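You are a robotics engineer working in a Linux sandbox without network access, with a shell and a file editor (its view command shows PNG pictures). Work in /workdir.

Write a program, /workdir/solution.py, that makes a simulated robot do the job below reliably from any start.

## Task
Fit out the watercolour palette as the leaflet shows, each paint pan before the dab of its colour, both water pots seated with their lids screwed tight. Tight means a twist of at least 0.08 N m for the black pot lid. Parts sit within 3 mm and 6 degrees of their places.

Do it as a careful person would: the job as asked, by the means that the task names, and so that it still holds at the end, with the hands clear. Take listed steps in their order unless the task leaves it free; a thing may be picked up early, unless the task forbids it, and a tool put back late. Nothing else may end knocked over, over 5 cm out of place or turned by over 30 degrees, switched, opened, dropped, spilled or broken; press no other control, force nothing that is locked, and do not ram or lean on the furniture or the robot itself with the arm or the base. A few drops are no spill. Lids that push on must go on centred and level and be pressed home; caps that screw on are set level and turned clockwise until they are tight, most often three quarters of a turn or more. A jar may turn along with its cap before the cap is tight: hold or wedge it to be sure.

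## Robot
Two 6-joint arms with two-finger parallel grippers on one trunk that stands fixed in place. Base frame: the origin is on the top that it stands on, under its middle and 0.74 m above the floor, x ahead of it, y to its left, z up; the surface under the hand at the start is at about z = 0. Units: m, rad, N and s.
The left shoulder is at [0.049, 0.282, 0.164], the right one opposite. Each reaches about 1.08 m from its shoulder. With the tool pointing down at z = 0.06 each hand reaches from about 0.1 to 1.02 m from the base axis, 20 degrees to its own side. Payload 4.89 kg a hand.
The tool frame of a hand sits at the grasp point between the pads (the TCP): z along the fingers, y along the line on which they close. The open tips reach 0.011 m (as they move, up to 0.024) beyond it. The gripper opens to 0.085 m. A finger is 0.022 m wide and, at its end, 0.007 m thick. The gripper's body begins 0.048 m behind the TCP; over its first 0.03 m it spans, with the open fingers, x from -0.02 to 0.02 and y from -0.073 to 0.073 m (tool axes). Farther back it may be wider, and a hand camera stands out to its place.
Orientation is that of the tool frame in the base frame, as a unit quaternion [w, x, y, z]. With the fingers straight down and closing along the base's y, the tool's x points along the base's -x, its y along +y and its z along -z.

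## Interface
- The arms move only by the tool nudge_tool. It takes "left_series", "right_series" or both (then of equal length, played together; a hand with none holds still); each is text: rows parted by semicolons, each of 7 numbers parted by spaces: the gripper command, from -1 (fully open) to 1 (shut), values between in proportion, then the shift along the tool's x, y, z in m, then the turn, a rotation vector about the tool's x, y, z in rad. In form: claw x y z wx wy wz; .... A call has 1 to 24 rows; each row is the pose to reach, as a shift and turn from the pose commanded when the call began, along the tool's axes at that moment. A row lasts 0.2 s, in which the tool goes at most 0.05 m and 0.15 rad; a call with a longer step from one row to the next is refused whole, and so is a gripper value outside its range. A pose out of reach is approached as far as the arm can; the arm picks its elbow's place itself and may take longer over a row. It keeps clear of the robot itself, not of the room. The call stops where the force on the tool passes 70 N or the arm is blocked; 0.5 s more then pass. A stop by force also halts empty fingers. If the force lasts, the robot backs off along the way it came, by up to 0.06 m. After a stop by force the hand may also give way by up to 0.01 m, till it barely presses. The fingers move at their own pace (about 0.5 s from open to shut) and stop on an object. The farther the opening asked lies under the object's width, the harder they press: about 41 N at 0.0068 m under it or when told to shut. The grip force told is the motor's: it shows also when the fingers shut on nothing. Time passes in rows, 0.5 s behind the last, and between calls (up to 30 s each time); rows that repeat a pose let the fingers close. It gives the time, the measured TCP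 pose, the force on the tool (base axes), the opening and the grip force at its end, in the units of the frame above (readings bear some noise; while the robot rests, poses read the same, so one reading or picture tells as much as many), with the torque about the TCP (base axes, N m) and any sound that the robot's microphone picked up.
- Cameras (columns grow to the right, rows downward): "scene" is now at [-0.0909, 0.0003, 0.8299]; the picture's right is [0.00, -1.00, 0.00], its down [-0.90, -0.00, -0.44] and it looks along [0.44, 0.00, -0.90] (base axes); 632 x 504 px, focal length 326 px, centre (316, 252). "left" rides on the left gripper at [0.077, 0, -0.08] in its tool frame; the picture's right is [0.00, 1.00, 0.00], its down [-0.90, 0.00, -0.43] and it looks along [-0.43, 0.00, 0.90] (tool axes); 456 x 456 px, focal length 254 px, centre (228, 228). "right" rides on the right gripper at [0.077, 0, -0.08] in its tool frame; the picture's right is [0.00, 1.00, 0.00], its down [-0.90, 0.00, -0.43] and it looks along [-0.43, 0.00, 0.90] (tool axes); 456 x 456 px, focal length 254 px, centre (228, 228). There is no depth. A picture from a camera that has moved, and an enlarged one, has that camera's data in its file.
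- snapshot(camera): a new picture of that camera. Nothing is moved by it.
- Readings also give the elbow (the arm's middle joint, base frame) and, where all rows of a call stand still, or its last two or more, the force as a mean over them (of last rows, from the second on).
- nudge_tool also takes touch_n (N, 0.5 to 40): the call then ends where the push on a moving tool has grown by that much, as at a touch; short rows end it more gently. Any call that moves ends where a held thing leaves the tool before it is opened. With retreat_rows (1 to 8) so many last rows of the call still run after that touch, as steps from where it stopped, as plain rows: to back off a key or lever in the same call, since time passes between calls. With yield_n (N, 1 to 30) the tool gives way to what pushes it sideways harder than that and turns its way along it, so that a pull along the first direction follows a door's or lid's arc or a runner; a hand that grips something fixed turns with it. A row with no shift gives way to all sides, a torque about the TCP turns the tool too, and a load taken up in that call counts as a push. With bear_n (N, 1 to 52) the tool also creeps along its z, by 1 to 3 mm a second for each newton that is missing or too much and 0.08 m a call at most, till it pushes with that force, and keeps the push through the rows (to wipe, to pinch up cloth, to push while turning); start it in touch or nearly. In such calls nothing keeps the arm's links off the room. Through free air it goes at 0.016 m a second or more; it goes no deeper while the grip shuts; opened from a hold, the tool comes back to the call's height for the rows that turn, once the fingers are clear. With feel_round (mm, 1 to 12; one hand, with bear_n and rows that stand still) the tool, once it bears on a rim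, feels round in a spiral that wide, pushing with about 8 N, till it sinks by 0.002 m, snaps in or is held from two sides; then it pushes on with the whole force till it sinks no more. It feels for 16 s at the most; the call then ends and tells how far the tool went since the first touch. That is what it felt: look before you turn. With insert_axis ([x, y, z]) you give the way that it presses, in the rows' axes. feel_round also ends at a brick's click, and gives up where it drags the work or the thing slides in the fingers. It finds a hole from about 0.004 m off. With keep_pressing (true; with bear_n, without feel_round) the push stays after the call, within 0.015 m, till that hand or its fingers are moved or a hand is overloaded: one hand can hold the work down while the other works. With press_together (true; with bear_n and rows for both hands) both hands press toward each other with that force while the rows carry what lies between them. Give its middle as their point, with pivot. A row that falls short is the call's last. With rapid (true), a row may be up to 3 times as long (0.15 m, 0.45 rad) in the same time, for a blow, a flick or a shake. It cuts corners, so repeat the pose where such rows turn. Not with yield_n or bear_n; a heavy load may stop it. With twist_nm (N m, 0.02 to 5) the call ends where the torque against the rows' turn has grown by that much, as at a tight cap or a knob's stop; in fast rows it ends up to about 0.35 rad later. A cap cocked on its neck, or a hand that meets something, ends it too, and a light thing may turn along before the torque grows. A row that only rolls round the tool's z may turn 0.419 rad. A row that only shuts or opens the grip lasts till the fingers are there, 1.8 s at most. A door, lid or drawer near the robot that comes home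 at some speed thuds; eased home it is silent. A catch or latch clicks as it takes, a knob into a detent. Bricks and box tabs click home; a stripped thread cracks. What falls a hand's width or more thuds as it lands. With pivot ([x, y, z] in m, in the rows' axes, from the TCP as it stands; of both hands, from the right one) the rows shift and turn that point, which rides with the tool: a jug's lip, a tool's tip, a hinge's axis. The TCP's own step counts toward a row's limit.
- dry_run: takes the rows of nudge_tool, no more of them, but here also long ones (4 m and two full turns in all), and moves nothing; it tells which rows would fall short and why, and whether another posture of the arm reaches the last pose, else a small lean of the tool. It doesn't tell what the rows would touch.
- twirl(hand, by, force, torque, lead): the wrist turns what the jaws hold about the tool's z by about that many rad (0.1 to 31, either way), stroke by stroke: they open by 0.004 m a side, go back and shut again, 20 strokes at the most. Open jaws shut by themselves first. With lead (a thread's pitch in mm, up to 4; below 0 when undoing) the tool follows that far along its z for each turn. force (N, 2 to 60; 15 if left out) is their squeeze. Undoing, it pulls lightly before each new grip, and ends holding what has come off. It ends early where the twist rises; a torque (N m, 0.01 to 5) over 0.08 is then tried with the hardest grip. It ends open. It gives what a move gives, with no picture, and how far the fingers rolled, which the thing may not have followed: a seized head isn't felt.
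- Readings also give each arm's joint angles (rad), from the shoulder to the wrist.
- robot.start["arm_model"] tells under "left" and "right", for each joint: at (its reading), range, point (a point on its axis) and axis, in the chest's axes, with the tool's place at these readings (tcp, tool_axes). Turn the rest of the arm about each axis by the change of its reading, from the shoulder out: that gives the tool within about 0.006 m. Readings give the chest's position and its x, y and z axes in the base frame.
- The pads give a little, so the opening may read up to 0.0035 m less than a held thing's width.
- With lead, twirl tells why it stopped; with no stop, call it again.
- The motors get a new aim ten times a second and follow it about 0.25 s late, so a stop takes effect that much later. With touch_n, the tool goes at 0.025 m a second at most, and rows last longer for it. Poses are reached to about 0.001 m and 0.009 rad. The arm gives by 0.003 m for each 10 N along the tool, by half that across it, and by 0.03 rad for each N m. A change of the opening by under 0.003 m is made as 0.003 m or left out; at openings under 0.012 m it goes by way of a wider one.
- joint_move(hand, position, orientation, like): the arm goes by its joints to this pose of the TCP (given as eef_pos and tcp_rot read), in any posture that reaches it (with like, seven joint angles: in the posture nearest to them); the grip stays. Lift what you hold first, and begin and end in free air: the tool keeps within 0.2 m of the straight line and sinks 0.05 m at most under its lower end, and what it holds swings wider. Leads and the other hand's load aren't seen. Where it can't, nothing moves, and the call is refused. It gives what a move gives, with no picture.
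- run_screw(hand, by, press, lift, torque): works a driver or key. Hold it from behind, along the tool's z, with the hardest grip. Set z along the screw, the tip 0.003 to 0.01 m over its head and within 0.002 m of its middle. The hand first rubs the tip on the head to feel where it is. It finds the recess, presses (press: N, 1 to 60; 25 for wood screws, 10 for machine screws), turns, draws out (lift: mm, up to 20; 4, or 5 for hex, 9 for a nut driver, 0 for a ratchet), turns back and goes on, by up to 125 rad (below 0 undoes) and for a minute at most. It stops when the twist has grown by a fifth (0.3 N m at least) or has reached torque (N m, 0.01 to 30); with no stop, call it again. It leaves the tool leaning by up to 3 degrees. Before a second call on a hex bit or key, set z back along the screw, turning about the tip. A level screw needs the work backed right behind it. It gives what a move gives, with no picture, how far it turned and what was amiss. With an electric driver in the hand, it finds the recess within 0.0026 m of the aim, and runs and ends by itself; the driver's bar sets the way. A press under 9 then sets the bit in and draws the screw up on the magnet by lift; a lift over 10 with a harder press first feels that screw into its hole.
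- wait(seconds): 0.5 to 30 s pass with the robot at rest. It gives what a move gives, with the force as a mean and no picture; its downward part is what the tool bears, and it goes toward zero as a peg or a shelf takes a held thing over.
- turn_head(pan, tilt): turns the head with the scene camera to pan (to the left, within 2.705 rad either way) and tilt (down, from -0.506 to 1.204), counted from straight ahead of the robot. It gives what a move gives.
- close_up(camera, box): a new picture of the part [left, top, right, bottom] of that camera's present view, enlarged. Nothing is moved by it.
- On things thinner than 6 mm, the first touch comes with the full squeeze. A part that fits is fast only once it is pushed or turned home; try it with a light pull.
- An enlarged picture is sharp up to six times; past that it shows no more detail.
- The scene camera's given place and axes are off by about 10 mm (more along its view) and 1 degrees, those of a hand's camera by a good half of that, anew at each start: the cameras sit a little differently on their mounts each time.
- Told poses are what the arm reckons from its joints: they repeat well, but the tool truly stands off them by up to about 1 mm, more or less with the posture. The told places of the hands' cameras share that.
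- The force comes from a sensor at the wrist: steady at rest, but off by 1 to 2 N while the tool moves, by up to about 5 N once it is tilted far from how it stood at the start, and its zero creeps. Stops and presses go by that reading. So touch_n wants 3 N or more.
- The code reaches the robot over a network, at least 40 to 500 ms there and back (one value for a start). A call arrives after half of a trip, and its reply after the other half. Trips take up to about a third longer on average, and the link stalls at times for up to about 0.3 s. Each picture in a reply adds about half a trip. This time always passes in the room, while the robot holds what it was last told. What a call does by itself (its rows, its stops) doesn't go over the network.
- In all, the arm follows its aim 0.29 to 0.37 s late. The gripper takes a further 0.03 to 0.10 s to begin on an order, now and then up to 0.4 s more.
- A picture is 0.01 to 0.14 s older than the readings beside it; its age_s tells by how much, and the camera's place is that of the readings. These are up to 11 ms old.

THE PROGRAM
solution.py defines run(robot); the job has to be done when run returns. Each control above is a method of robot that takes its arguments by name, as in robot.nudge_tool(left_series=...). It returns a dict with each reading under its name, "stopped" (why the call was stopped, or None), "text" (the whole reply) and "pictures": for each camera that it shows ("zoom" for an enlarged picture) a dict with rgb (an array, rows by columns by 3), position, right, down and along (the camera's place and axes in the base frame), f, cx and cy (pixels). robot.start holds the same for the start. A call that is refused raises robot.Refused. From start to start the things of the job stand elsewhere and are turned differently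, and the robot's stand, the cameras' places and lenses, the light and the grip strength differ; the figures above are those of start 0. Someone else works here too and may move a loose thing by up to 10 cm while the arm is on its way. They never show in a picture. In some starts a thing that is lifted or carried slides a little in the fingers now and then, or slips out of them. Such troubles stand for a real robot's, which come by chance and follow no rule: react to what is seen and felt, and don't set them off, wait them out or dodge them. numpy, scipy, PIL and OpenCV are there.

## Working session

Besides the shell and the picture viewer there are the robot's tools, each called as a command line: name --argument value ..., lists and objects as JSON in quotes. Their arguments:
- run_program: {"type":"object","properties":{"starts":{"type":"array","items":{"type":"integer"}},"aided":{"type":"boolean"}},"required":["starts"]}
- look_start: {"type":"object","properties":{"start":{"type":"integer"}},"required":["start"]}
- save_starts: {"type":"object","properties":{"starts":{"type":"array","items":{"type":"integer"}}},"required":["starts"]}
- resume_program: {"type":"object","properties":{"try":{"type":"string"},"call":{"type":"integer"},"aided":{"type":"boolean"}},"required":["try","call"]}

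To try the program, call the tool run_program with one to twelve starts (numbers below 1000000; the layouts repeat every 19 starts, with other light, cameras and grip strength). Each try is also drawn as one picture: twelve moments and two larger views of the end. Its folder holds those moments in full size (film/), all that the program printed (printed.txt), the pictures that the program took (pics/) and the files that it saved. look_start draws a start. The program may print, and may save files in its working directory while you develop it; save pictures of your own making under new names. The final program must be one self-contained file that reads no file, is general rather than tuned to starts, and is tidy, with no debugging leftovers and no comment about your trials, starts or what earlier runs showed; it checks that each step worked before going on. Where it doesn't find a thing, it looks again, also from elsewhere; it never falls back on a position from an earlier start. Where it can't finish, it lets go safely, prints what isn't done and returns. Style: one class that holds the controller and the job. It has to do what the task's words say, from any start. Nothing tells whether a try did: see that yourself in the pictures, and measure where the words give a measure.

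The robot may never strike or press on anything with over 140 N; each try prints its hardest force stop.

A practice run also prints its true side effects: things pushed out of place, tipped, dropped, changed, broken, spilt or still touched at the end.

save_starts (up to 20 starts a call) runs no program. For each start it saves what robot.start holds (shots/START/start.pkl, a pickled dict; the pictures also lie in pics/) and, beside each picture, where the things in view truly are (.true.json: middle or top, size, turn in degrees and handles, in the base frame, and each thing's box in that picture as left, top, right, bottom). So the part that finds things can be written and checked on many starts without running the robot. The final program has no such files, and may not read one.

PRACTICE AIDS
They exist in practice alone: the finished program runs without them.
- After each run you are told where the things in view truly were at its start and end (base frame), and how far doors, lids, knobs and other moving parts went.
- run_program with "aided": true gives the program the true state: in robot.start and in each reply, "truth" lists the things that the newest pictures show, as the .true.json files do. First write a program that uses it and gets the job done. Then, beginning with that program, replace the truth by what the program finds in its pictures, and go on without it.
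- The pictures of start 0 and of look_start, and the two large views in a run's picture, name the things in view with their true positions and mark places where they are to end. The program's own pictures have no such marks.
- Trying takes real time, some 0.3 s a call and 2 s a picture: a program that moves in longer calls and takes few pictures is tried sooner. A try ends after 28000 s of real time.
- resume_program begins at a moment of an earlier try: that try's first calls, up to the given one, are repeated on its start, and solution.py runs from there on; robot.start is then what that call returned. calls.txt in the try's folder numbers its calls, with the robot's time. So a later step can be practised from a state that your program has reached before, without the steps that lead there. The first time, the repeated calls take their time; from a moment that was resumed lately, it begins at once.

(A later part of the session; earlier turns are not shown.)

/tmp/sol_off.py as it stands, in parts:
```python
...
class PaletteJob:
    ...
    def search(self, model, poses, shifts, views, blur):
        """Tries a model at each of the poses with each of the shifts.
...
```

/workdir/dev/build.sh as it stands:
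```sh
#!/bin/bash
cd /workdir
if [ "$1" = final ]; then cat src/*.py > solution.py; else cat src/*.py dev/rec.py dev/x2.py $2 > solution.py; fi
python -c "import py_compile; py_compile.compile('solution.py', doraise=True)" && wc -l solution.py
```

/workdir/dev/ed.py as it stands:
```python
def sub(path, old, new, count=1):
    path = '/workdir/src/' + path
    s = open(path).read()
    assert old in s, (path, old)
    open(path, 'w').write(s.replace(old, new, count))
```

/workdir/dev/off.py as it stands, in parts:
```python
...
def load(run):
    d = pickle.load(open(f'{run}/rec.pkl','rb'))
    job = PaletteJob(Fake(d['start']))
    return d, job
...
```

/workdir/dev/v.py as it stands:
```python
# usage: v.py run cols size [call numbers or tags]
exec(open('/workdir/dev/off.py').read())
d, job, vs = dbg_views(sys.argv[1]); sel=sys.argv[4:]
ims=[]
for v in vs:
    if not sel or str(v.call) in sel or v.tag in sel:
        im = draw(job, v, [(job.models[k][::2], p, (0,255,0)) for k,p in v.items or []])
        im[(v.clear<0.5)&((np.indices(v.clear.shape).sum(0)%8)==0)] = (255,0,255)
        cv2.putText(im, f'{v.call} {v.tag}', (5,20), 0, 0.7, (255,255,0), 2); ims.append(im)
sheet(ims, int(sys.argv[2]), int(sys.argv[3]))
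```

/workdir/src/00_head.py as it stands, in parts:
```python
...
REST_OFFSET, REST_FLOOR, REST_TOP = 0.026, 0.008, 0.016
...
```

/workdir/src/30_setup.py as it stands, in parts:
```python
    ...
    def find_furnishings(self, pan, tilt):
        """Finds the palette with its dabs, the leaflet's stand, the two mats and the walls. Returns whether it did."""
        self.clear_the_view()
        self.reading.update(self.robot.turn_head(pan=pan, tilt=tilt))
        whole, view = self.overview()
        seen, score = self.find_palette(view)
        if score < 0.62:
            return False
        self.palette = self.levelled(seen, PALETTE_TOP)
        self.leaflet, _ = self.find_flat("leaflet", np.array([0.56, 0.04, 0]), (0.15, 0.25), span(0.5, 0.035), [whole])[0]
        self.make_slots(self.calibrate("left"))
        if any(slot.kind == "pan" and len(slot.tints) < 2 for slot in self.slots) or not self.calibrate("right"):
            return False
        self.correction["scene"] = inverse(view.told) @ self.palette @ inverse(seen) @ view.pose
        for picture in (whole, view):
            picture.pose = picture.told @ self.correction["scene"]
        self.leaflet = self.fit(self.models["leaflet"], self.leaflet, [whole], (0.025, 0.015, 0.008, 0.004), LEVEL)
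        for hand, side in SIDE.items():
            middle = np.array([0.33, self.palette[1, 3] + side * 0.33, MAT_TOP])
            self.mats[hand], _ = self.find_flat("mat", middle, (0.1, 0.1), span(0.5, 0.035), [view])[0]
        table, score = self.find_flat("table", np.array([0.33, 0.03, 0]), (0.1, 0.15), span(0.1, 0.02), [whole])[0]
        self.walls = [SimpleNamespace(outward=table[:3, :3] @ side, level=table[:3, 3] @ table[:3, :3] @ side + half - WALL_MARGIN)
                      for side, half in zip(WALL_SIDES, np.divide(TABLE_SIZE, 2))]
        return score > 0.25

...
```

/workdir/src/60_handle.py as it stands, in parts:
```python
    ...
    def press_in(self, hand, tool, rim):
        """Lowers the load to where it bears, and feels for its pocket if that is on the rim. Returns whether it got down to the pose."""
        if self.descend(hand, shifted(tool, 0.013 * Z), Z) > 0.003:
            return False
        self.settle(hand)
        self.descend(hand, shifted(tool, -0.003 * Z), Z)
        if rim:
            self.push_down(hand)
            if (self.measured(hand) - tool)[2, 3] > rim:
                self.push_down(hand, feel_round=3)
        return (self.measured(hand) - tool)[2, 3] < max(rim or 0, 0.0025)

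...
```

```bash
cd /workdir; export OMP_NUM_THREADS=1 OPENBLAS_NUM_THREADS=1; sed -i 's/slot.kind == "pan" and len(slot.tints) < 2/slot.kind == "pan" and not slot.tints/' src/30_setup.py
for s in 120 129 128 126 122; do echo == $s; grep -E "FAILED|STOP|SOUND|FEEL|STOCK|NONE|confirm|STAGE|PLAN.*try [2-9]" runs/026_start$s/log.txt | cut -c1-210; done
```

```text
== 120
   61 #54   go FAILED right [ 0.4  -0.37  0.32] [-0.21  0.28 -0.94]
   65 #61 STOCK [ 0.32 -0.28  0.01] r0.22 views 3 cpu 3 gone [] new 8 [] missing {'pan': 12}
   83 #84 STOCK [0.35 0.35 0.01] r0.22 views 3 cpu 6 gone [] new 12 ['pan@[514 360  13] tilt 22 ag 0.96 ev 0.39', 'pan@[220 497  10] tilt 89 ag 0.93 ev 0.21'] missing {}
   83 #84 PLAN paint pan 1 try 1 pan@[220 497  10] tilt 89 left cost 1.42 w 0.032 lean 59/13 STAGE [0.48 0.53 0.01] tilt 17
  118 #103 PLAN paint pan 1 try 2 pan@[457 389  16] tilt 1 left cost 0.93 w 0.032 lean 1/0 
  185 #146   FEEL 11.0s d[-0.8 -4.  -4.2] r[-1.7 -0.1 -0.6] ['the left tool went since the first touch: [-0.0007, -0.0039, -0.0043]']
  225 #171   FEEL 9.2s d[-0.6 -3.7 -5.1] r[-0.5  0.3 -0.2] ['the left tool went since the first touch: [-0.0009, -0.0036, -0.005]']
  314 #244   FEEL 6.5s d[-0.9 -1.7 -3.6] r[ 0.3 -0.5  0.5] ['the left tool went since the first touch: [-0.0009, -0.0017, -0.0036]']
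  356 #271   FEEL 6.9s d[-0.9 -1.  -3.7] r[1.1 0.1 0. ] ['the left tool went since the first touch: [-0.0009, -0.001, -0.0038]']
  392 #297   FEEL 8.1s d[-0.3 -1.5 -3.7] r[ 1.5  0.4 -0.4] ['the left tool went since the first touch: [-0.0002, -0.0017, -0.0037]']
  397 #303 PLAN paint pan 8 try 2 pan@[316 122  22] tilt 5 left cost 1.15 w 0.032 lean 5/0 
  424 #322   FEEL 6.7s d[-0.6 -0.2 -2.4] r[ 1.1 -0.2  0.5] ['the left tool went since the first touch: [-0.0003, -0.0004, -0.0022]']
  425 #323   press FAILED d[-0.92  0.5   3.32] r[ 0.8 -0.   0.7] F [-0.4 -0.3  0.7] calls 7
  426 #324 PLAN paint pan 8 try 3 pan@[316 122  22] tilt 1 left cost 0.00 w 0.032 lean 1/2 STAGE [0.32 0.27 0.02] tilt 0
  432 #329 PLAN paint pan 8 try 4 pan@[316 122  22] tilt 1 left cost 0.09 w 0.032 lean 0/1 
  452 #345 PLAN paint pan 8 try 5 pan@[315 122  24] tilt 16 left cost 1.19 w 0.032 lean 16/0 
  499 #382 PLAN paint pan 9 try 2 pan@[482 524   7] tilt 0 left cost 0.02 w 0.032 lean 1/1 
  519 #393   FEEL 8.5s d[ 0.1 -3.3 -4.4] r[-1.1  0.8  0.6] ['the left tool went since the first touch: [0.0, -0.0033, -0.0046]']
  556 #418   FEEL 7.8s d[-1.  -1.3 -3.7] r[ 1.1 -0.  -0. ] ['the left tool went since the first touch: [-0.0009, -0.0014, -0.0037]']
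  622 #466   FEEL 6.4s d[-1.5 -1.4 -3.7] r[ 0.6 -0.6  0.7] ['the left tool went since the first touch: [-0.0014, -0.0012, -0.0037]']
  644 #487 PLAN water pot 1 try 2 pot@[ 306 -194   28] tilt 0 right cost 0.01 w 0.036 lean 1/1 
  674 #515 PLAN water pot 2 try 2 pot@[ 455 -274   27] tilt 0 right cost 0.01 w 0.036 lean 1/1 
  930 #687   press FAILED d[-0.07  0.29  2.7 ] r[ 0.1  0.  -0.1] F [0.3 0.1 0.8] calls 3
  932 #688 PLAN blue brush try 2 brush@[ 254 -279   22] tilt 0 right cost 0.02 w 0.012 lean 8/8 
  939 #696   press FAILED d[ 0.11 -0.09  2.85] r[ 0.1 -0.1  0.2] F [0.  0.2 1. ] calls 3
  940 #697 PLAN blue brush try 3 brush@[ 254 -279   22] tilt 0 right cost 0.02 w 0.012 lean 8/7 
  948 #705   press FAILED d[-0.31 -0.01  2.57] r[-0.1 -0.   0.1] F [ 0.  -0.3  0.2] calls 3
  949 #706 PLAN blue brush try 4 brush@[ 254 -279   22] tilt 0 right cost 0.03 w 0.012 lean 7/10 STAGE [ 0.35 -0.28  0.04] tilt 17
  964 #717 PLAN blue brush try 5 brush@[ 353 -278   15] tilt 0 right cost 0.23 w 0.012 lean 0/0 
 1028 #770   STOP stopped in row 4 (right hand): the held thing left the tool; the commanded pose is now the measured one
 1028 #770   holds FAILED 0.05 0.0384 at [ 422.2 -372.8   80.9]
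 1032 #778   go FAILED right [ 0.57 -0.36  0.21] [-0.52 -0.04 -0.85]
 1032 #778   go FAILED right [ 0.5  -0.44  0.23] [-0.21  0.28 -0.94]
 1036 #785   go FAILED right [ 0.56 -0.44  0.22] [-0.47  0.26 -0.84]
 1039 #792 STOCK [ 0.42 -0.37  0.01] r0.14 views 3 cpu 1 gone [] new 1 ['dish@[ 423 -370   18] tilt 0 ag 0.92 ev 0.39'] missing {}
 1039 #792   pick FAILED
 1039 #792 PLAN mixing dish 2 try 2 dish@[ 423 -370   18] tilt 0 right cost 0.65 w 0.05 lean 0/0 
 1080 #837 STOCK [0.3  0.03 0.01] r0.18 views 3 cpu 1 gone [] new 0 [] missing {}
== 129
   77 #55   go FAILED right [ 0.34 -0.32  0.32] [-0.21  0.28 -0.94]
   82 #62 STOCK [ 0.27 -0.23  0.01] r0.22 views 3 cpu 5 gone [] new 8 [] missing {'pan': 12}
  108 #85 STOCK [0.3  0.39 0.01] r0.22 views 3 cpu 6 gone [] new 12 ['pan@[458 515  15] tilt 25 ag 0.95 ev 0.41', 'pan@[460 411  14] tilt 24 ag 0.97 ev 0.41'] missing {}
  183 #131 PLAN paint pan 3 try 1 pan@[180 465  16] tilt 1 left cost 1.69 w 0.032 lean 30/30 STAGE [0.36 0.42 0.02] tilt 0
  211 #150 PLAN paint pan 3 try 2 pan@[361 425  16] tilt 0 left cost 0.89 w 0.032 lean 0/0 
  276 #192   FEEL 5.2s d[-1.   1.3 -3.3] r[-0.6  0.3  0.7] ['the left tool went since the first touch: [-0.0005, 0.0011, -0.0031]']
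  347 #244 PLAN paint pan 7 try 1 pan@[175 414  16] tilt 1 left cost 2.87 w 0.032 lean 49/50 STAGE [0.36 0.43 0.02] tilt 0
  353 #249   pick FAILED
  353 #249 PLAN paint pan 7 try 2 pan@[175 414  16] tilt 1 left cost 3.73 w 0.021 lean 60/60 STAGE [0.36 0.43 0.02] tilt 0
  353 #254   go FAILED left [0.19 0.43 0.08] [-0.58 -0.64 -0.5 ]
  353 #254   pick FAILED
  353 #254 PLAN paint pan 7 try 3 pan@[175 414  16] tilt 1 right cost 2.94 w 0.032 lean 50/50 STAGE [0.36 0.43 0.02] tilt 0
  360 #261   go FAILED right [0.19 0.4  0.08] [-0.56  0.51 -0.65]
  360 #261   pick FAILED
  360 #261 PLAN paint pan 7 try 4 pan@[175 414  16] tilt 1 left cost 1.42 w 0.032 lean 30/30 STAGE [0.36 0.43 0.02] tilt 0
  367 #265   again FAILED ag 0.15 d[0. 0. 0.] r[0. 0. 0.]
  383 #286 confirm pan@[175 414  16] tilt 1 None ag 0.10 n 372 d[0. 0. 0.] r[0. 0. 0.]
  383 #286 STOCK [0.18 0.41 0.01] r0.13 views 3 cpu 1 gone ['pan@[175 414  16] tilt 1'] new 1 ['pan@[228 355  17] tilt 0 ag 0.96 ev 0.38'] missing {}
  383 #286   pick FAILED
  383 #286 PLAN paint pan 7 try 5 pan@[228 355  17] tilt 0 left cost 1.96 w 0.032 lean 20/20 
  417 #309 PLAN paint pan 7 try 6 pan@[163 143  23] tilt 6 left cost 1.50 w 0.032 lean 6/0 
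  447 #332 PLAN paint pan 8 try 1 pan@[161 286  16] tilt 1 left cost 1.82 w 0.021 lean 20/20 STAGE [0.36 0.43 0.02] tilt 0
  478 #351 PLAN paint pan 8 try 2 pan@[362 435  16] tilt 0 left cost 0.90 w 0.032 lean 0/0 
  549 #393   FEEL 7.6s d[-0.8  0.4 -3.3] r[-0.3  2.4  0.6] ['the left tool went since the first touch: [-0.0007, 0.0004, -0.0032]']
  588 #423 PLAN paint pan 10 try 2 pan@[262 129  23] tilt 5 left cost 1.50 w 0.032 lean 5/0 
 1132 #767 STOCK [0.29 0.11 0.01] r0.18 views 3 cpu 1 gone [] new 0 [] missing {}
== 128
   70 #54   go FAILED right [ 0.43 -0.44  0.32] [-0.21  0.28 -0.94]
   75 #61 STOCK [ 0.34 -0.35  0.01] r0.22 views 3 cpu 12 gone [] new 8 [] missing {'pan': 12}
  106 #84 STOCK [0.35 0.3  0.01] r0.22 views 3 cpu 11 gone [] new 12 ['pan@[340 442  11] tilt 31 ag 0.95 ev 0.39', 'pan@[246 433  14] tilt 26 ag 0.94 ev 0.37', 'pan@[455 151  11] tilt 90 ag 0.87 ev 0.18', 'pan@
  134 #105 STOCK [0.18 0.2  0.01] r0.06 views 3 cpu 3 gone ['pan@[177 198  11] tilt 89'] new 1 ['pan@[178 199  11] tilt 90 ag 0.94 ev 0.18'] missing {}
  134 #105 PLAN paint pan 1 try 1 pan@[455 151  11] tilt 90 left cost 3.27 w 0.032 lean 30/60 STAGE [0.46 0.14 0.01] tilt 0
  169 #125 PLAN paint pan 1 try 2 pan@[178 199  11] tilt 90 left cost 2.20 w 0.032 lean 1/58 STAGE [0.17 0.15 0.01] tilt 32 cpu 1.5
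  177 #130   pick FAILED
  177 #130 PLAN paint pan 1 try 3 pan@[178 199  11] tilt 91 left cost 1.03 w 0.032 lean 19/20 STAGE [0.17 0.15 0.01] tilt 90 cpu 2.9
  208 #150 PLAN paint pan 1 try 4 pan@[170 144  10] tilt 92 left cost 1.74 w 0.032 lean 12/48 STAGE [0.17 0.15 0.01] tilt 32 cpu 1.6
  236 #169 PLAN paint pan 1 try 5 pan@[340 442  11] tilt 31 left cost 1.05 w 0.032 lean 31/0 
  443 #310 PLAN paint pan 6 try 2 pan@[ 267 -122   24] tilt 16 left cost 1.18 w 0.032 lean 16/0 
  472 #333 PLAN paint pan 7 try 1 pan@[223 357  17] tilt 0 left cost 1.39 w 0.032 lean 30/30 STAGE [0.27 0.2  0.02] tilt 0
  500 #352 PLAN paint pan 7 try 2 pan@[269 196  16] tilt 0 left cost 0.90 w 0.032 lean 0/0 
 1138 #779 STOCK [ 0.31 -0.05  0.01] r0.18 views 3 cpu 1 gone [] new 0 [] missing {}
== 126
   82 #60 STOCK [ 0.35 -0.33  0.01] r0.22 views 3 cpu 10 gone [] new 8 ['pot@[ 189 -204   24] tilt 15 ag 0.88 ev 0.31'] missing {'pan': 12}
  115 #83 STOCK [0.36 0.29 0.01] r0.22 views 3 cpu 6 gone [] new 12 ['pan@[419 431  14] tilt 22 ag 0.95 ev 0.40', 'pan@[272 439  13] tilt 21 ag 0.94 ev 0.40', 'pan@[207 436  14] tilt 24 ag 0.97 ev 0.43', 'pan@[
  232 #151   FEEL 4.3s d[-2.4 -0.1 -5.1] r[ 0.1  0.7 -0.1] ['the left tool went since the first touch: [-0.0023, 0.0003, -0.0048]']
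  268 #185 STOCK [0.24 0.17 0.01] r0.13 views 3 cpu 1 gone [] new 1 ['pan@[239 165  16] tilt 28 ag 0.97 ev 0.39'] missing {}
  268 #185   pick FAILED
  268 #185 PLAN paint pan 4 try 2 pan@[239 165  16] tilt 28 left cost 1.56 w 0.021 lean 28/0 STAGE [0.45 0.21 0.02] tilt 0
  304 #204 PLAN paint pan 4 try 3 pan@[451 211  16] tilt 0 left cost 0.93 w 0.032 lean 0/0 
  339 #223   FEEL 6.6s d[-1.6 -0.5 -2.8] r[ 0.2 -0.4 -0.1] ['the left tool went since the first touch: [-0.0016, -0.001, 0.0003]']
  508 #320   FEEL 12.4s d[ 0.1  2.6 -3.6] r[-0.9 -0.6 -0.1] ['the left tool went since the first touch: [0.0, 0.0026, -0.0034]']
  620 #396 PLAN paint pan 12 try 1 pan@[207 436  14] tilt 24 left cost 1.86 w 0.032 lean 29/30 STAGE [0.36 0.45 0.01] tilt 0
  628 #400   again FAILED ag 0.20 d[0. 0. 0.] r[0. 0. 0.]
  630 #402   STOP stopped in row 2 (left hand): the arm was blocked (arm near the robot's body); the commanded pose is now the measured one
  630 #402   go FAILED left [0.25 0.35 0.23] [-0.08  0.38 -0.92]
  647 #423 confirm pan@[207 436  14] tilt 24 None ag 0.14 n 367 d[0. 0. 0.] r[0. 0. 0.]
  647 #423 STOCK [0.21 0.44 0.01] r0.13 views 3 cpu 4 gone ['pan@[207 436  14] tilt 24'] new 1 ['pan@[187 434  11] tilt 90 ag 0.86 ev 0.18'] missing {}
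  647 #423   pick FAILED
  647 #423 PLAN paint pan 12 try 2 pan@[187 434  11] tilt 90 left cost 1.27 w 0.032 lean 30/30 STAGE [0.36 0.45 0.01] tilt 90 cpu 2.6
  692 #443 PLAN paint pan 12 try 3 pan@[362 455  10] tilt 90 left cost 2.06 w 0.032 lean 60/30 STAGE [0.36 0.45 0.01] tilt 0
  725 #462 PLAN paint pan 12 try 4 pan@[361 455   7] tilt 0 left cost 0.91 w 0.032 lean 0/0 
  768 #482   FEEL 10.7s d[-2.7  1.7 -4. ] r[ 1.5 -0.5  0.3] ['the left tool went since the first touch: [-0.0027, 0.0018, -0.0041]']
 1257 #770 STOCK [ 0.32 -0.02  0.01] r0.18 views 3 cpu 1 gone [] new 0 [] missing {}
== 122
   81 #61 STOCK [ 0.32 -0.29  0.01] r0.22 views 3 cpu 16 gone [] new 8 [] missing {'pan': 12}
  119 #84 STOCK [0.35 0.31 0.01] r0.22 views 3 cpu 5 gone [] new 12 ['pan@[507 311  13] tilt 22 ag 0.97 ev 0.41', 'pan@[190 229  15] tilt 26 ag 0.97 ev 0.42', 'pan@[520 269  10] tilt 90 ag 0.89 ev 0.17'] missin
  119 #84 PLAN paint pan 1 try 1 pan@[520 269  10] tilt 90 left cost 2.30 w 0.015 lean 1/0 STAGE [0.53 0.41 0.01] tilt 90 cpu 3.3
  160 #103 PLAN paint pan 1 try 2 pan@[527 412  10] tilt 90 left cost 1.73 w 0.032 lean 50/23 STAGE [0.53 0.41 0.01] tilt 17
  196 #124 PLAN paint pan 1 try 3 pan@[322 368  17] tilt 0 left cost 0.90 w 0.032 lean 0/0 
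  377 #244 PLAN paint pan 6 try 1 pan@[258 410  17] tilt 1 left cost 1.39 w 0.032 lean 29/30 STAGE [0.36 0.47 0.01] tilt 0
  410 #263 PLAN paint pan 6 try 2 pan@[356 471   7] tilt 0 left cost 1.54 w 0.032 lean 10/10 
  478 #309 PLAN paint pan 8 try 1 pan@[190 229  15] tilt 26 left cost 1.70 w 0.021 lean 20/20 STAGE [0.39 0.23 0.02] tilt 0
  486 #313   again FAILED ag 0.12 d[0. 0. 0.] r[0. 0. 0.]
  503 #334 confirm pan@[190 229  15] tilt 26 None ag 0.07 n 360 d[0. 0. 0.] r[0. 0. 0.]
  503 #334 STOCK [0.19 0.23 0.01] r0.13 views 3 cpu 1 gone ['pan@[190 229  15] tilt 26'] new 1 ['pan@[132 299   8] tilt 1 ag 0.93 ev 0.37'] missing {}
  503 #334   pick FAILED
  503 #334 PLAN paint pan 8 try 2 pan@[132 299   8] tilt 1 left cost 2.05 w 0.021 lean 30/30 STAGE [0.39 0.23 0.02] tilt 0
  536 #353 PLAN paint pan 8 try 3 pan@[386 230  16] tilt 0 left cost 0.92 w 0.032 lean 0/0 
  605 #400 PLAN paint pan 10 try 1 pan@[207 352  17] tilt 0 left cost 1.65 w 0.032 lean 30/30 STAGE [0.36 0.47 0.01] tilt 0
  626 #412 PLAN paint pan 10 try 2 pan@[207 352  16] tilt 0 left cost 0.15 w 0.032 lean 22/22 STAGE [0.36 0.47 0.01] tilt 0
  638 #419   press FAILED d[0.06 0.09 3.02] r[-0.  -0.1 -0. ] F [0.  0.5 1.6] calls 3
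  643 #423 PLAN paint pan 10 try 3 pan@[358 473   7] tilt 0 left cost 0.90 w 0.032 lean 0/0 
 1211 #768 STOCK [ 0.33 -0.01  0.01] r0.18 views 3 cpu 1 gone [] new 0 [] missing {}
```

```bash
cd /workdir; export OMP_NUM_THREADS=1 OPENBLAS_NUM_THREADS=1; awk '/red brush try 1 /{f=1} /mixing dish 1 try 1 /{f=0} f' runs/026_start120/log.txt | cut -c1-200; awk '/paint pan 8 try 1 /{f=1} /paint pan 9 try 1 /{f=0} f' runs/026_start120/log.txt | cut -c1-200;  python - <<'E'
exec(open('/workdir/dev/off.py').read())
d,job=load('runs/026_start120')
for i in list(range(683,689))+list(range(692,697)):
    n,kw,r=d['log'][i]
    print(i,n,{k:(str(v)[:30]) for k,v in kw.items() if 'series' not in k}, r.get('right_eef_pos'),r.get('right_force'),r.get('right_ft_torque'),r.get('stopped'))
E
python dev/v.py runs/026_start120 4 456 660 661 662 663 664 678 679 680 681 682 683 684 691 692 693 700 701 702
```

```text
  886 #649 PLAN red brush try 1 brush@[ 204 -263   23] tilt 0 right cost 0.07 w 0.012 lean 10/10 
  891 #653   again ag 0.98 d[ 0.16  0.53 -0.29] r[-0.5  0.  -0.1]
  902 #662   held ag [0.75 0.66 0.74 0.8  0.8  0.8 ] d[-0.02  0.19 -3.04] r[-0.   1.1  0.2]
  902 #663   palette ag [0.87 0.87] n 149 d[ 0.09 -0.05  0.  ] r[ 0.  0. -0.]
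  907 #666   press d[-0.32  0.72  2.12] r[-0.1 -0.3  0.2] F [0.1 0.9 1.6] calls 3
  911 #670   again ag 0.97 d[ 0.6  -0.02 -0.22] r[-0.7  0.   0.2]
  911 #671   palette ag [0.89 0.89] n 199 d[0.04 0.16 0.  ] r[0. 0. 0.]
  911 #671 PLAN blue brush try 1 brush@[ 253 -279   23] tilt 0 right cost 0.07 w 0.012 lean 10/10 
  915 #675   again ag 0.98 d[ 0.3   0.17 -0.26] r[-0.7  0.   0.2]
  925 #683   held ag [0.64 0.77 0.57 0.68 0.85 0.78] d[-0.    0.13 -2.77] r[-0.   2.4  0.1]
  925 #684   palette ag [0.77 0.77] n 115 d[-0.15 -0.16  0.  ] r[0.  0.  0.1]
  930 #687   press FAILED d[-0.07  0.29  2.7 ] r[ 0.1  0.  -0.1] F [0.3 0.1 0.8] calls 3
  932 #688 PLAN blue brush try 2 brush@[ 254 -279   22] tilt 0 right cost 0.02 w 0.012 lean 8/8 
  934 #692   held ag [0.73 0.73 0.62 0.85 0.86 0.84] d[-0.   -0.16 -0.56] r[ 0.   0.2 -0. ]
  934 #693   palette ag [0.78 0.78] n 96 d[ 0.21 -0.12  0.  ] r[0.  0.  0.2]
  939 #696   press FAILED d[ 0.11 -0.09  2.85] r[ 0.1 -0.1  0.2] F [0.  0.2 1. ] calls 3
  940 #697 PLAN blue brush try 3 brush@[ 254 -279   22] tilt 0 right cost 0.02 w 0.012 lean 8/7 
  943 #701   held ag [0.8  0.8  0.72 0.85 0.85 0.86] d[-0.    0.11 -0.04] r[-0.   0.5  0.1]
  943 #702   palette ag [0.79 0.79] n 97 d[-0.24  0.03  0.  ] r[0. 0. 0.]
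  948 #705   press FAILED d[-0.31 -0.01  2.57] r[-0.1 -0.   0.1] F [ 0.  -0.3  0.2] calls 3
  949 #706 PLAN blue brush try 4 brush@[ 254 -279   22] tilt 0 right cost 0.03 w 0.012 lean 7/10 STAGE [ 0.35 -0.28  0.04] tilt 17
  954 #710   held ag [0.7  0.7  0.67 0.82 0.83 0.49] d[-0.    0.06 -0.18] r[-0.   1.   0.1]
  960 #713   press d[ 0.1  -0.31 -1.83] r[-0.1  0.1  0.1] F [ 1.  -0.6  2.6] calls 3
  964 #717   again ag 0.97 d[ 4.77 -0.65 -0.25] r[0.  0.2 0.4]
  964 #717 PLAN blue brush try 5 brush@[ 353 -278   15] tilt 0 right cost 0.23 w 0.012 lean 0/0 
  967 #721   again ag 0.97 d[ 0.06  0.08 -0.08] r[-0.  0. -0.]
  978 #729   held ag [0.85 0.85 0.7  0.84 0.84 0.67] d[ 0.   -0.37 -0.13] r[-0.  -0.1 -0. ]
  978 #730   palette ag [0.89 0.89] n 97 d[0.01 0.36 0.  ] r[ 0.   0.  -0.3]
  983 #733   press d[ 0.23 -0.45 -0.96] r[-0.2  0.2  0.1] F [-0.7  0.6  0.5] calls 3
  987 #737   again ag 0.98 d[ 0.06 -0.95 -0.17] r[-0.5  0.  -0.1]
  987 #738   palette ag [0.89 0.89] n 116 d[-0.02 -0.04  0.  ] r[ 0.  0. -0.]
  361 #277 PLAN paint pan 8 try 1 pan@[260 417  16] tilt 0 left cost 1.68 w 0.032 lean 20/20 
  366 #282   again ag 0.98 d[ 0.59  0.32 -0.34] r[0.4 0.3 0.1]
  376 #290   held ag [0.68 0.64 0.51 0.68 0.64 0.79] d[-0.01 -0.07 -1.05] r[-0.   1.6  0.1]
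  376 #291   palette ag [0.85 0.85] n 260 d[0.05 0.11 0.  ] r[ 0.  0. -0.]
  382 #295   push 1.7s d[-0.1 -0.8 -0.8] r[ 0.2 -0.   0.1] []
  392 #297   FEEL 8.1s d[-0.3 -1.5 -3.7] r[ 1.5  0.4 -0.4] ['the left tool went since the first touch: [-0.0002, -0.0017, -0.0037]']
  393 #298   press d[-0.79 -2.21  0.43] r[ 1.7  0.1 -0.4] F [ 0.1 -0.3  0.6] calls 7
  397 #302   again ag 0.99 d[ 0.78  1.86 -0.02] r[ 2.6  4.1 -1.3]
  397 #303   palette ag [0.82 0.82] n 311 d[-0.04 -0.09  0.  ] r[ 0.   0.  -0.1]
  397 #303 PLAN paint pan 8 try 2 pan@[316 122  22] tilt 5 left cost 1.15 w 0.032 lean 5/0 
  400 #307   again ag 0.99 d[ 0.56 -0.43 -0.67] r[-1.8 -4.1  0.8]
  409 #315   held ag [0.39 0.66 0.66 0.33 0.62 0.69] d[-0.01  0.81 -3.74] r[ 0.3  2.2 -0.2]
  409 #316   palette ag [0.77 0.77] n 348 d[0.77 0.16 0.  ] r[ 0.   0.  -0.2]
  416 #320   push 1.8s d[-0.2  0.5 -0.8] r[ 0.1  0.1 -0.2] []
  424 #322   FEEL 6.7s d[-0.6 -0.2 -2.4] r[ 1.1 -0.2  0.5] ['the left tool went since the first touch: [-0.0003, -0.0004, -0.0022]']
  425 #323   press FAILED d[-0.92  0.5   3.32] r[ 0.8 -0.   0.7] F [-0.4 -0.3  0.7] calls 7
  426 #324 PLAN paint pan 8 try 3 pan@[316 122  22] tilt 1 left cost 0.00 w 0.032 lean 1/2 STAGE [0.32 0.27 0.02] tilt 0
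  432 #329   held ag [0.4  0.51 0.4  0.55 0.66 0.71] d[-6.52  0.6   8.67] r[ 0.  -1.1  0.2]
  432 #329 PLAN paint pan 8 try 4 pan@[316 122  22] tilt 1 left cost 0.09 w 0.032 lean 0/1 
  438 #333   held ag [0.63 0.63 0.61 0.62 0.78 0.79] d[-0.01 -0.09  0.32] r[-0.   1.2  0.1]
  438 #334   palette ag [0.94 0.94] n 321 d[-0.68  0.17  0.  ] r[0.  0.  0.1]
  445 #338   push 1.7s d[ 0.2 -0.2 -0.2] r[-0.  -0.2 -0. ] []
  446 #339   press d[ 0.14 -0.14 -0.29] r[ 0.1  0.2 -0.4] F [-1.1 -0.1  6.3] calls 5
  452 #344   again ag 0.99 d[-0.74 -0.14  1.58] r[-15.5  -0.4   0.2]
  452 #345   palette ag [0.9 0.9] n 334 d[-0.31  0.15  0.  ] r[0. 0. 0.]
  452 #345 PLAN paint pan 8 try 5 pan@[315 122  24] tilt 16 left cost 1.19 w 0.032 lean 16/0 
  460 #350   again ag 0.94 d[ 0.97 -1.93 -0.24] r[1.2 0.5 0.1]
  468 #358   held ag [0.67 0.65 0.7  0.67 0.63 0.61] d[ 0.    0.93 -0.98] r[ 0.   3.5 -0. ]
  468 #359   palette ag [0.79 0.79] n 351 d[ 0.93 -1.22  0.  ] r[ 0.   0.  -0.1]
  476 #363   push 1.7s d[ 0.4 -0.1 -0.3] r[ 0.1 -0.1  0. ] []
  477 #364   press d[-0.16 -0.03  0.29] r[-0.2 -0.5  0.1] F [-1.1  0.2  7.9] calls 5
  481 #368   again ag 0.99 d[ 0.03  0.49 -0.62] r[ 0.6 -0.4  0.2]
  481 #369   palette ag [0.81 0.81] n 414 d[0.15 0.13 0.  ] r[0.  0.  0.1]
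683 snapshot {'camera': 'right'} None None None None
684 nudge_tool {'touch_n': '5'} [0.2134, 0.0984, 0.0625] [0.5, -0.3, -0.1] [0.03, 0.06, -0.01] None
685 wait {'seconds': '0.5'} [0.2134, 0.0984, 0.0626] [0.3, 0.2, -0.3] [-0.04, 0.03, -0.01] None
686 nudge_tool {'touch_n': '5'} [0.2136, 0.0984, 0.0518] [-0.4, -0.6, 0.3] [0.06, -0.08, -0.02] stopped in row 5 (right hand): the force on the tool changed by as much as was asked; the commanded pose now lies on the row's line, as far along as the tool got
687 nudge_tool {} [0.2134, 0.0984, 0.097] [0.5, -0.6, -1.0] [0.04, 0.03, -0.06] None
688 dry_run {} None None None None
692 snapshot {'camera': 'right'} None None None None
693 nudge_tool {'touch_n': '5'} [0.2137, 0.0977, 0.0622] [0.0, -0.3, 0.4] [0.04, -0.03, -0.01] None
694 wait {'seconds': '0.5'} [0.2136, 0.0977, 0.0623] [0.0, -0.1, 0.2] [0.01, -0.03, -0.02] None
695 nudge_tool {'touch_n': '5'} [0.2136, 0.0975, 0.0514] [0.1, 0.5, 0.5] [-0.06, -0.02, -0.02] stopped in row 5 (right hand): the force on the tool changed by as much as was asked; the commanded pose now lies on the row's line, as far along as the tool got
696 nudge_tool {} [0.2133, 0.0974, 0.0967] [0.0, -0.2, -1.0] [0.0, -0.05, -0.03] None
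```

View /tmp/v.png

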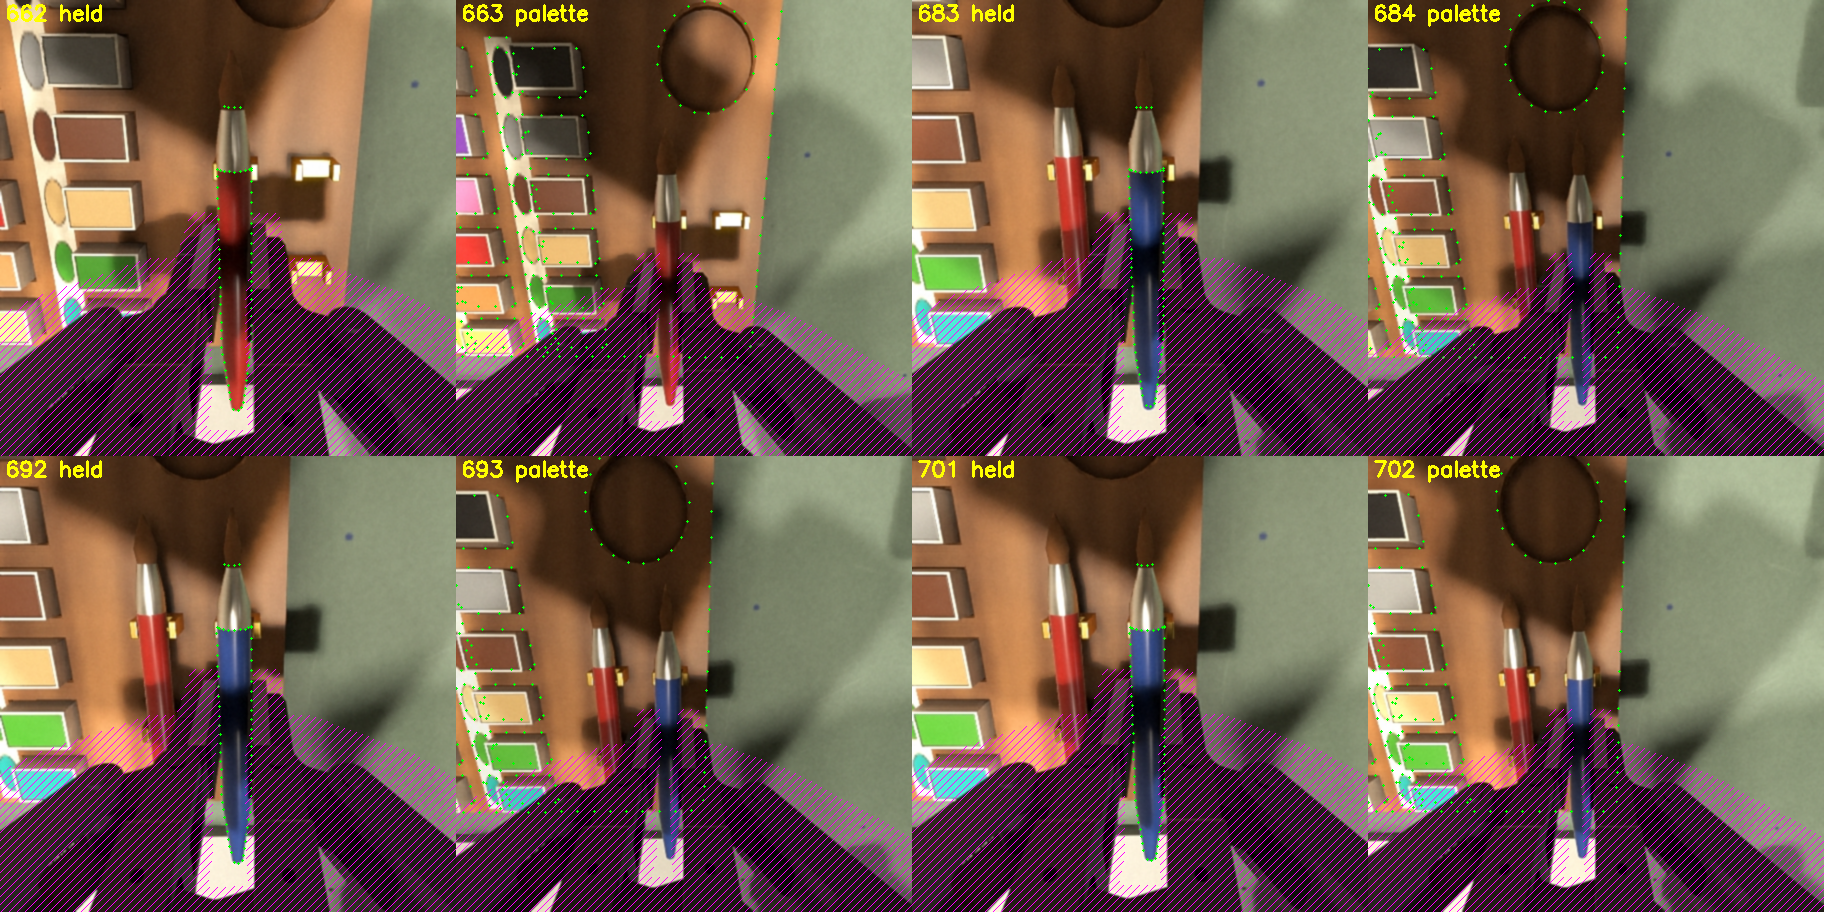

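```bash
cd /workdir; cat > dev/z1.py <<'E'
import re,sys,numpy as np
np.set_printoptions(precision=2,suppress=True,linewidth=200)
rows={}
def vec(s): return np.array(s.split(),float)
for run in sys.argv[1:]:
    kind=None
    for l in open(run+'/log.txt'):
        m=re.search(r'PLAN .* try (\d+) (\w+)@',l)
        if m: kind=m[2]; first=m[1]=='1' and 'STAGE' not in l and re.search(r'tilt [012] ',l); held=None; feel=False
        m=re.search(r'held ag \[.*?\] d\[(.*?)\] r\[(.*?)\]',l)
        if m: held=np.r_[vec(m[1]),vec(m[2])]
        if 'FEEL' in l: feel=True
        m=re.search(r'press (FAILED )?d\[(.*?)\]',l)
        if m and first and held is not None: rows.setdefault(kind,[]).append(np.r_[held,vec(m[2])[2],feel,bool(m[1])])
for k,r in rows.items():
    r=np.array(r); print(k,len(r),'feel',r[:,7].sum(),'failed',r[:,8].sum())
    for lo,hi in ((-9,-2.5),(-2.5,-1.5),(-1.5,-0.5),(-0.5,0.5),(0.5,1.5),(1.5,2.5),(2.5,4),(4,20)):
        s=r[(r[:,2]>lo)&(r[:,2]<=hi)]
        if len(s): print(f'   dz {s[:,2].mean():5.1f} n {len(s):3d} press {s[:,6].mean():5.1f} sd {s[:,6].std():.1f} feel {s[:,7].mean():.2f} dx {s[:,0].mean():.1f} pitch {s[:,4].mean():.1f}')
    if k=='pan':
        for lo,hi in ((-9,-1.2),(-1.2,-0.8),(-0.8,-0.4),(-0.4,0),(0,0.4),(0.4,0.8),(0.8,1.2),(1.2,9)):
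            s=r[(r[:,1]>lo)&(r[:,1]<=hi)]; print(f'   dy {s[:,1].mean():5.1f} n {len(s):3d} feel {s[:,7].mean():.2f}')
E
python dev/z1.py runs/017_* runs/018_* runs/019_* runs/025_* runs/026_*
```

```text
pan 391 feel 50.0 failed 1.0
   dz  -1.8 n   7 press   1.2 sd 0.5 feel 0.43 dx 0.2 pitch 1.2
   dz  -0.9 n  57 press   0.5 sd 0.5 feel 0.09 dx -0.0 pitch 0.6
   dz   0.0 n 164 press  -0.2 sd 0.6 feel 0.15 dx -0.0 pitch 0.3
   dz   1.0 n 111 press  -0.9 sd 0.9 feel 0.10 dx -0.1 pitch 0.1
   dz   1.9 n  38 press  -1.1 sd 1.2 feel 0.11 dx -0.3 pitch 0.9
   dz   2.9 n  12 press  -1.8 sd 0.8 feel 0.08 dx 0.0 pitch 0.8
   dz   4.5 n   2 press  -2.7 sd 0.5 feel 0.50 dx 0.0 pitch -0.7
   dy  -1.4 n  17 feel 0.35
   dy  -1.0 n  54 feel 0.13
   dy  -0.6 n  32 feel 0.09
   dy  -0.2 n  84 feel 0.10
   dy   0.2 n  58 feel 0.07
   dy   0.6 n  26 feel 0.12
   dy   1.0 n  68 feel 0.13
   dy   1.3 n  52 feel 0.19
pot 78 feel 2.0 failed 0.0
   dz  -1.7 n   3 press   0.9 sd 0.3 feel 0.00 dx -0.0 pitch -1.0
   dz  -0.7 n  11 press   0.3 sd 0.4 feel 0.00 dx -0.0 pitch -1.0
   dz   0.0 n  37 press  -0.4 sd 0.5 feel 0.05 dx 0.0 pitch -0.3
   dz   1.0 n  23 press  -1.0 sd 0.5 feel 0.00 dx 0.0 pitch 0.1
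   dz   1.8 n   3 press  -1.3 sd 0.3 feel 0.00 dx 0.0 pitch 0.7
   dz   2.8 n   1 press  -0.0 sd 0.0 feel 0.00 dx -0.0 pitch -0.2
lid 57 feel 0.0 failed 0.0
   dz  -1.2 n   1 press   1.1 sd 0.0 feel 0.00 dx 0.0 pitch 5.0
   dz   0.1 n  22 press  -0.0 sd 0.4 feel 0.00 dx -0.0 pitch 0.6
   dz   1.0 n  28 press  -0.6 sd 0.6 feel 0.00 dx -0.0 pitch 0.8
   dz   2.0 n   6 press  -1.3 sd 0.8 feel 0.00 dx -0.3 pitch 0.0
brush 83 feel 0.0 failed 2.0
   dz  -2.9 n   2 press   2.4 sd 0.3 feel 0.00 dx -0.0 pitch 1.8
   dz  -1.8 n   8 press   1.1 sd 0.6 feel 0.00 dx -0.0 pitch 1.1
   dz  -0.9 n  24 press   0.6 sd 1.4 feel 0.00 dx -0.0 pitch 0.4
   dz  -0.1 n  24 press  -0.1 sd 0.7 feel 0.00 dx -0.0 pitch 0.2
   dz   0.9 n  18 press  -0.8 sd 0.7 feel 0.00 dx 0.0 pitch -0.6
   dz   1.9 n   6 press  -1.2 sd 0.3 feel 0.00 dx 0.0 pitch -1.0
   dz   3.5 n   1 press  -2.3 sd 0.0 feel 0.00 dx 0.0 pitch -0.8
dish 69 feel 9.0 failed 0.0
   dz  -2.3 n   1 press   1.3 sd 0.0 feel 1.00 dx 2.2 pitch -0.1
   dz  -0.7 n   5 press  -0.6 sd 0.4 feel 0.80 dx 0.0 pitch 0.2
   dz   0.1 n  37 press  -0.8 sd 0.6 feel 0.11 dx 0.0 pitch 0.0
   dz   0.9 n  21 press  -1.1 sd 0.6 feel 0.00 dx 0.0 pitch -0.1
   dz   1.8 n   4 press  -1.2 sd 1.0 feel 0.00 dx 0.0 pitch -1.5
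   dz   3.4 n   1 press  -1.1 sd 0.0 feel 0.00 dx 0.0 pitch -0.6
```

```bash
cd /workdir; cat > /tmp/e.py <<'E'
exec(open('/workdir/dev/ed.py').read())
sub('60_handle.py','''< max(rim or 0, 0.0025)''','''< (max(rim, 0.0025) if rim else REST_FLOOR / 2)''')
E
python /tmp/e.py; dev/build.sh
```

```text
1887 solution.py
```

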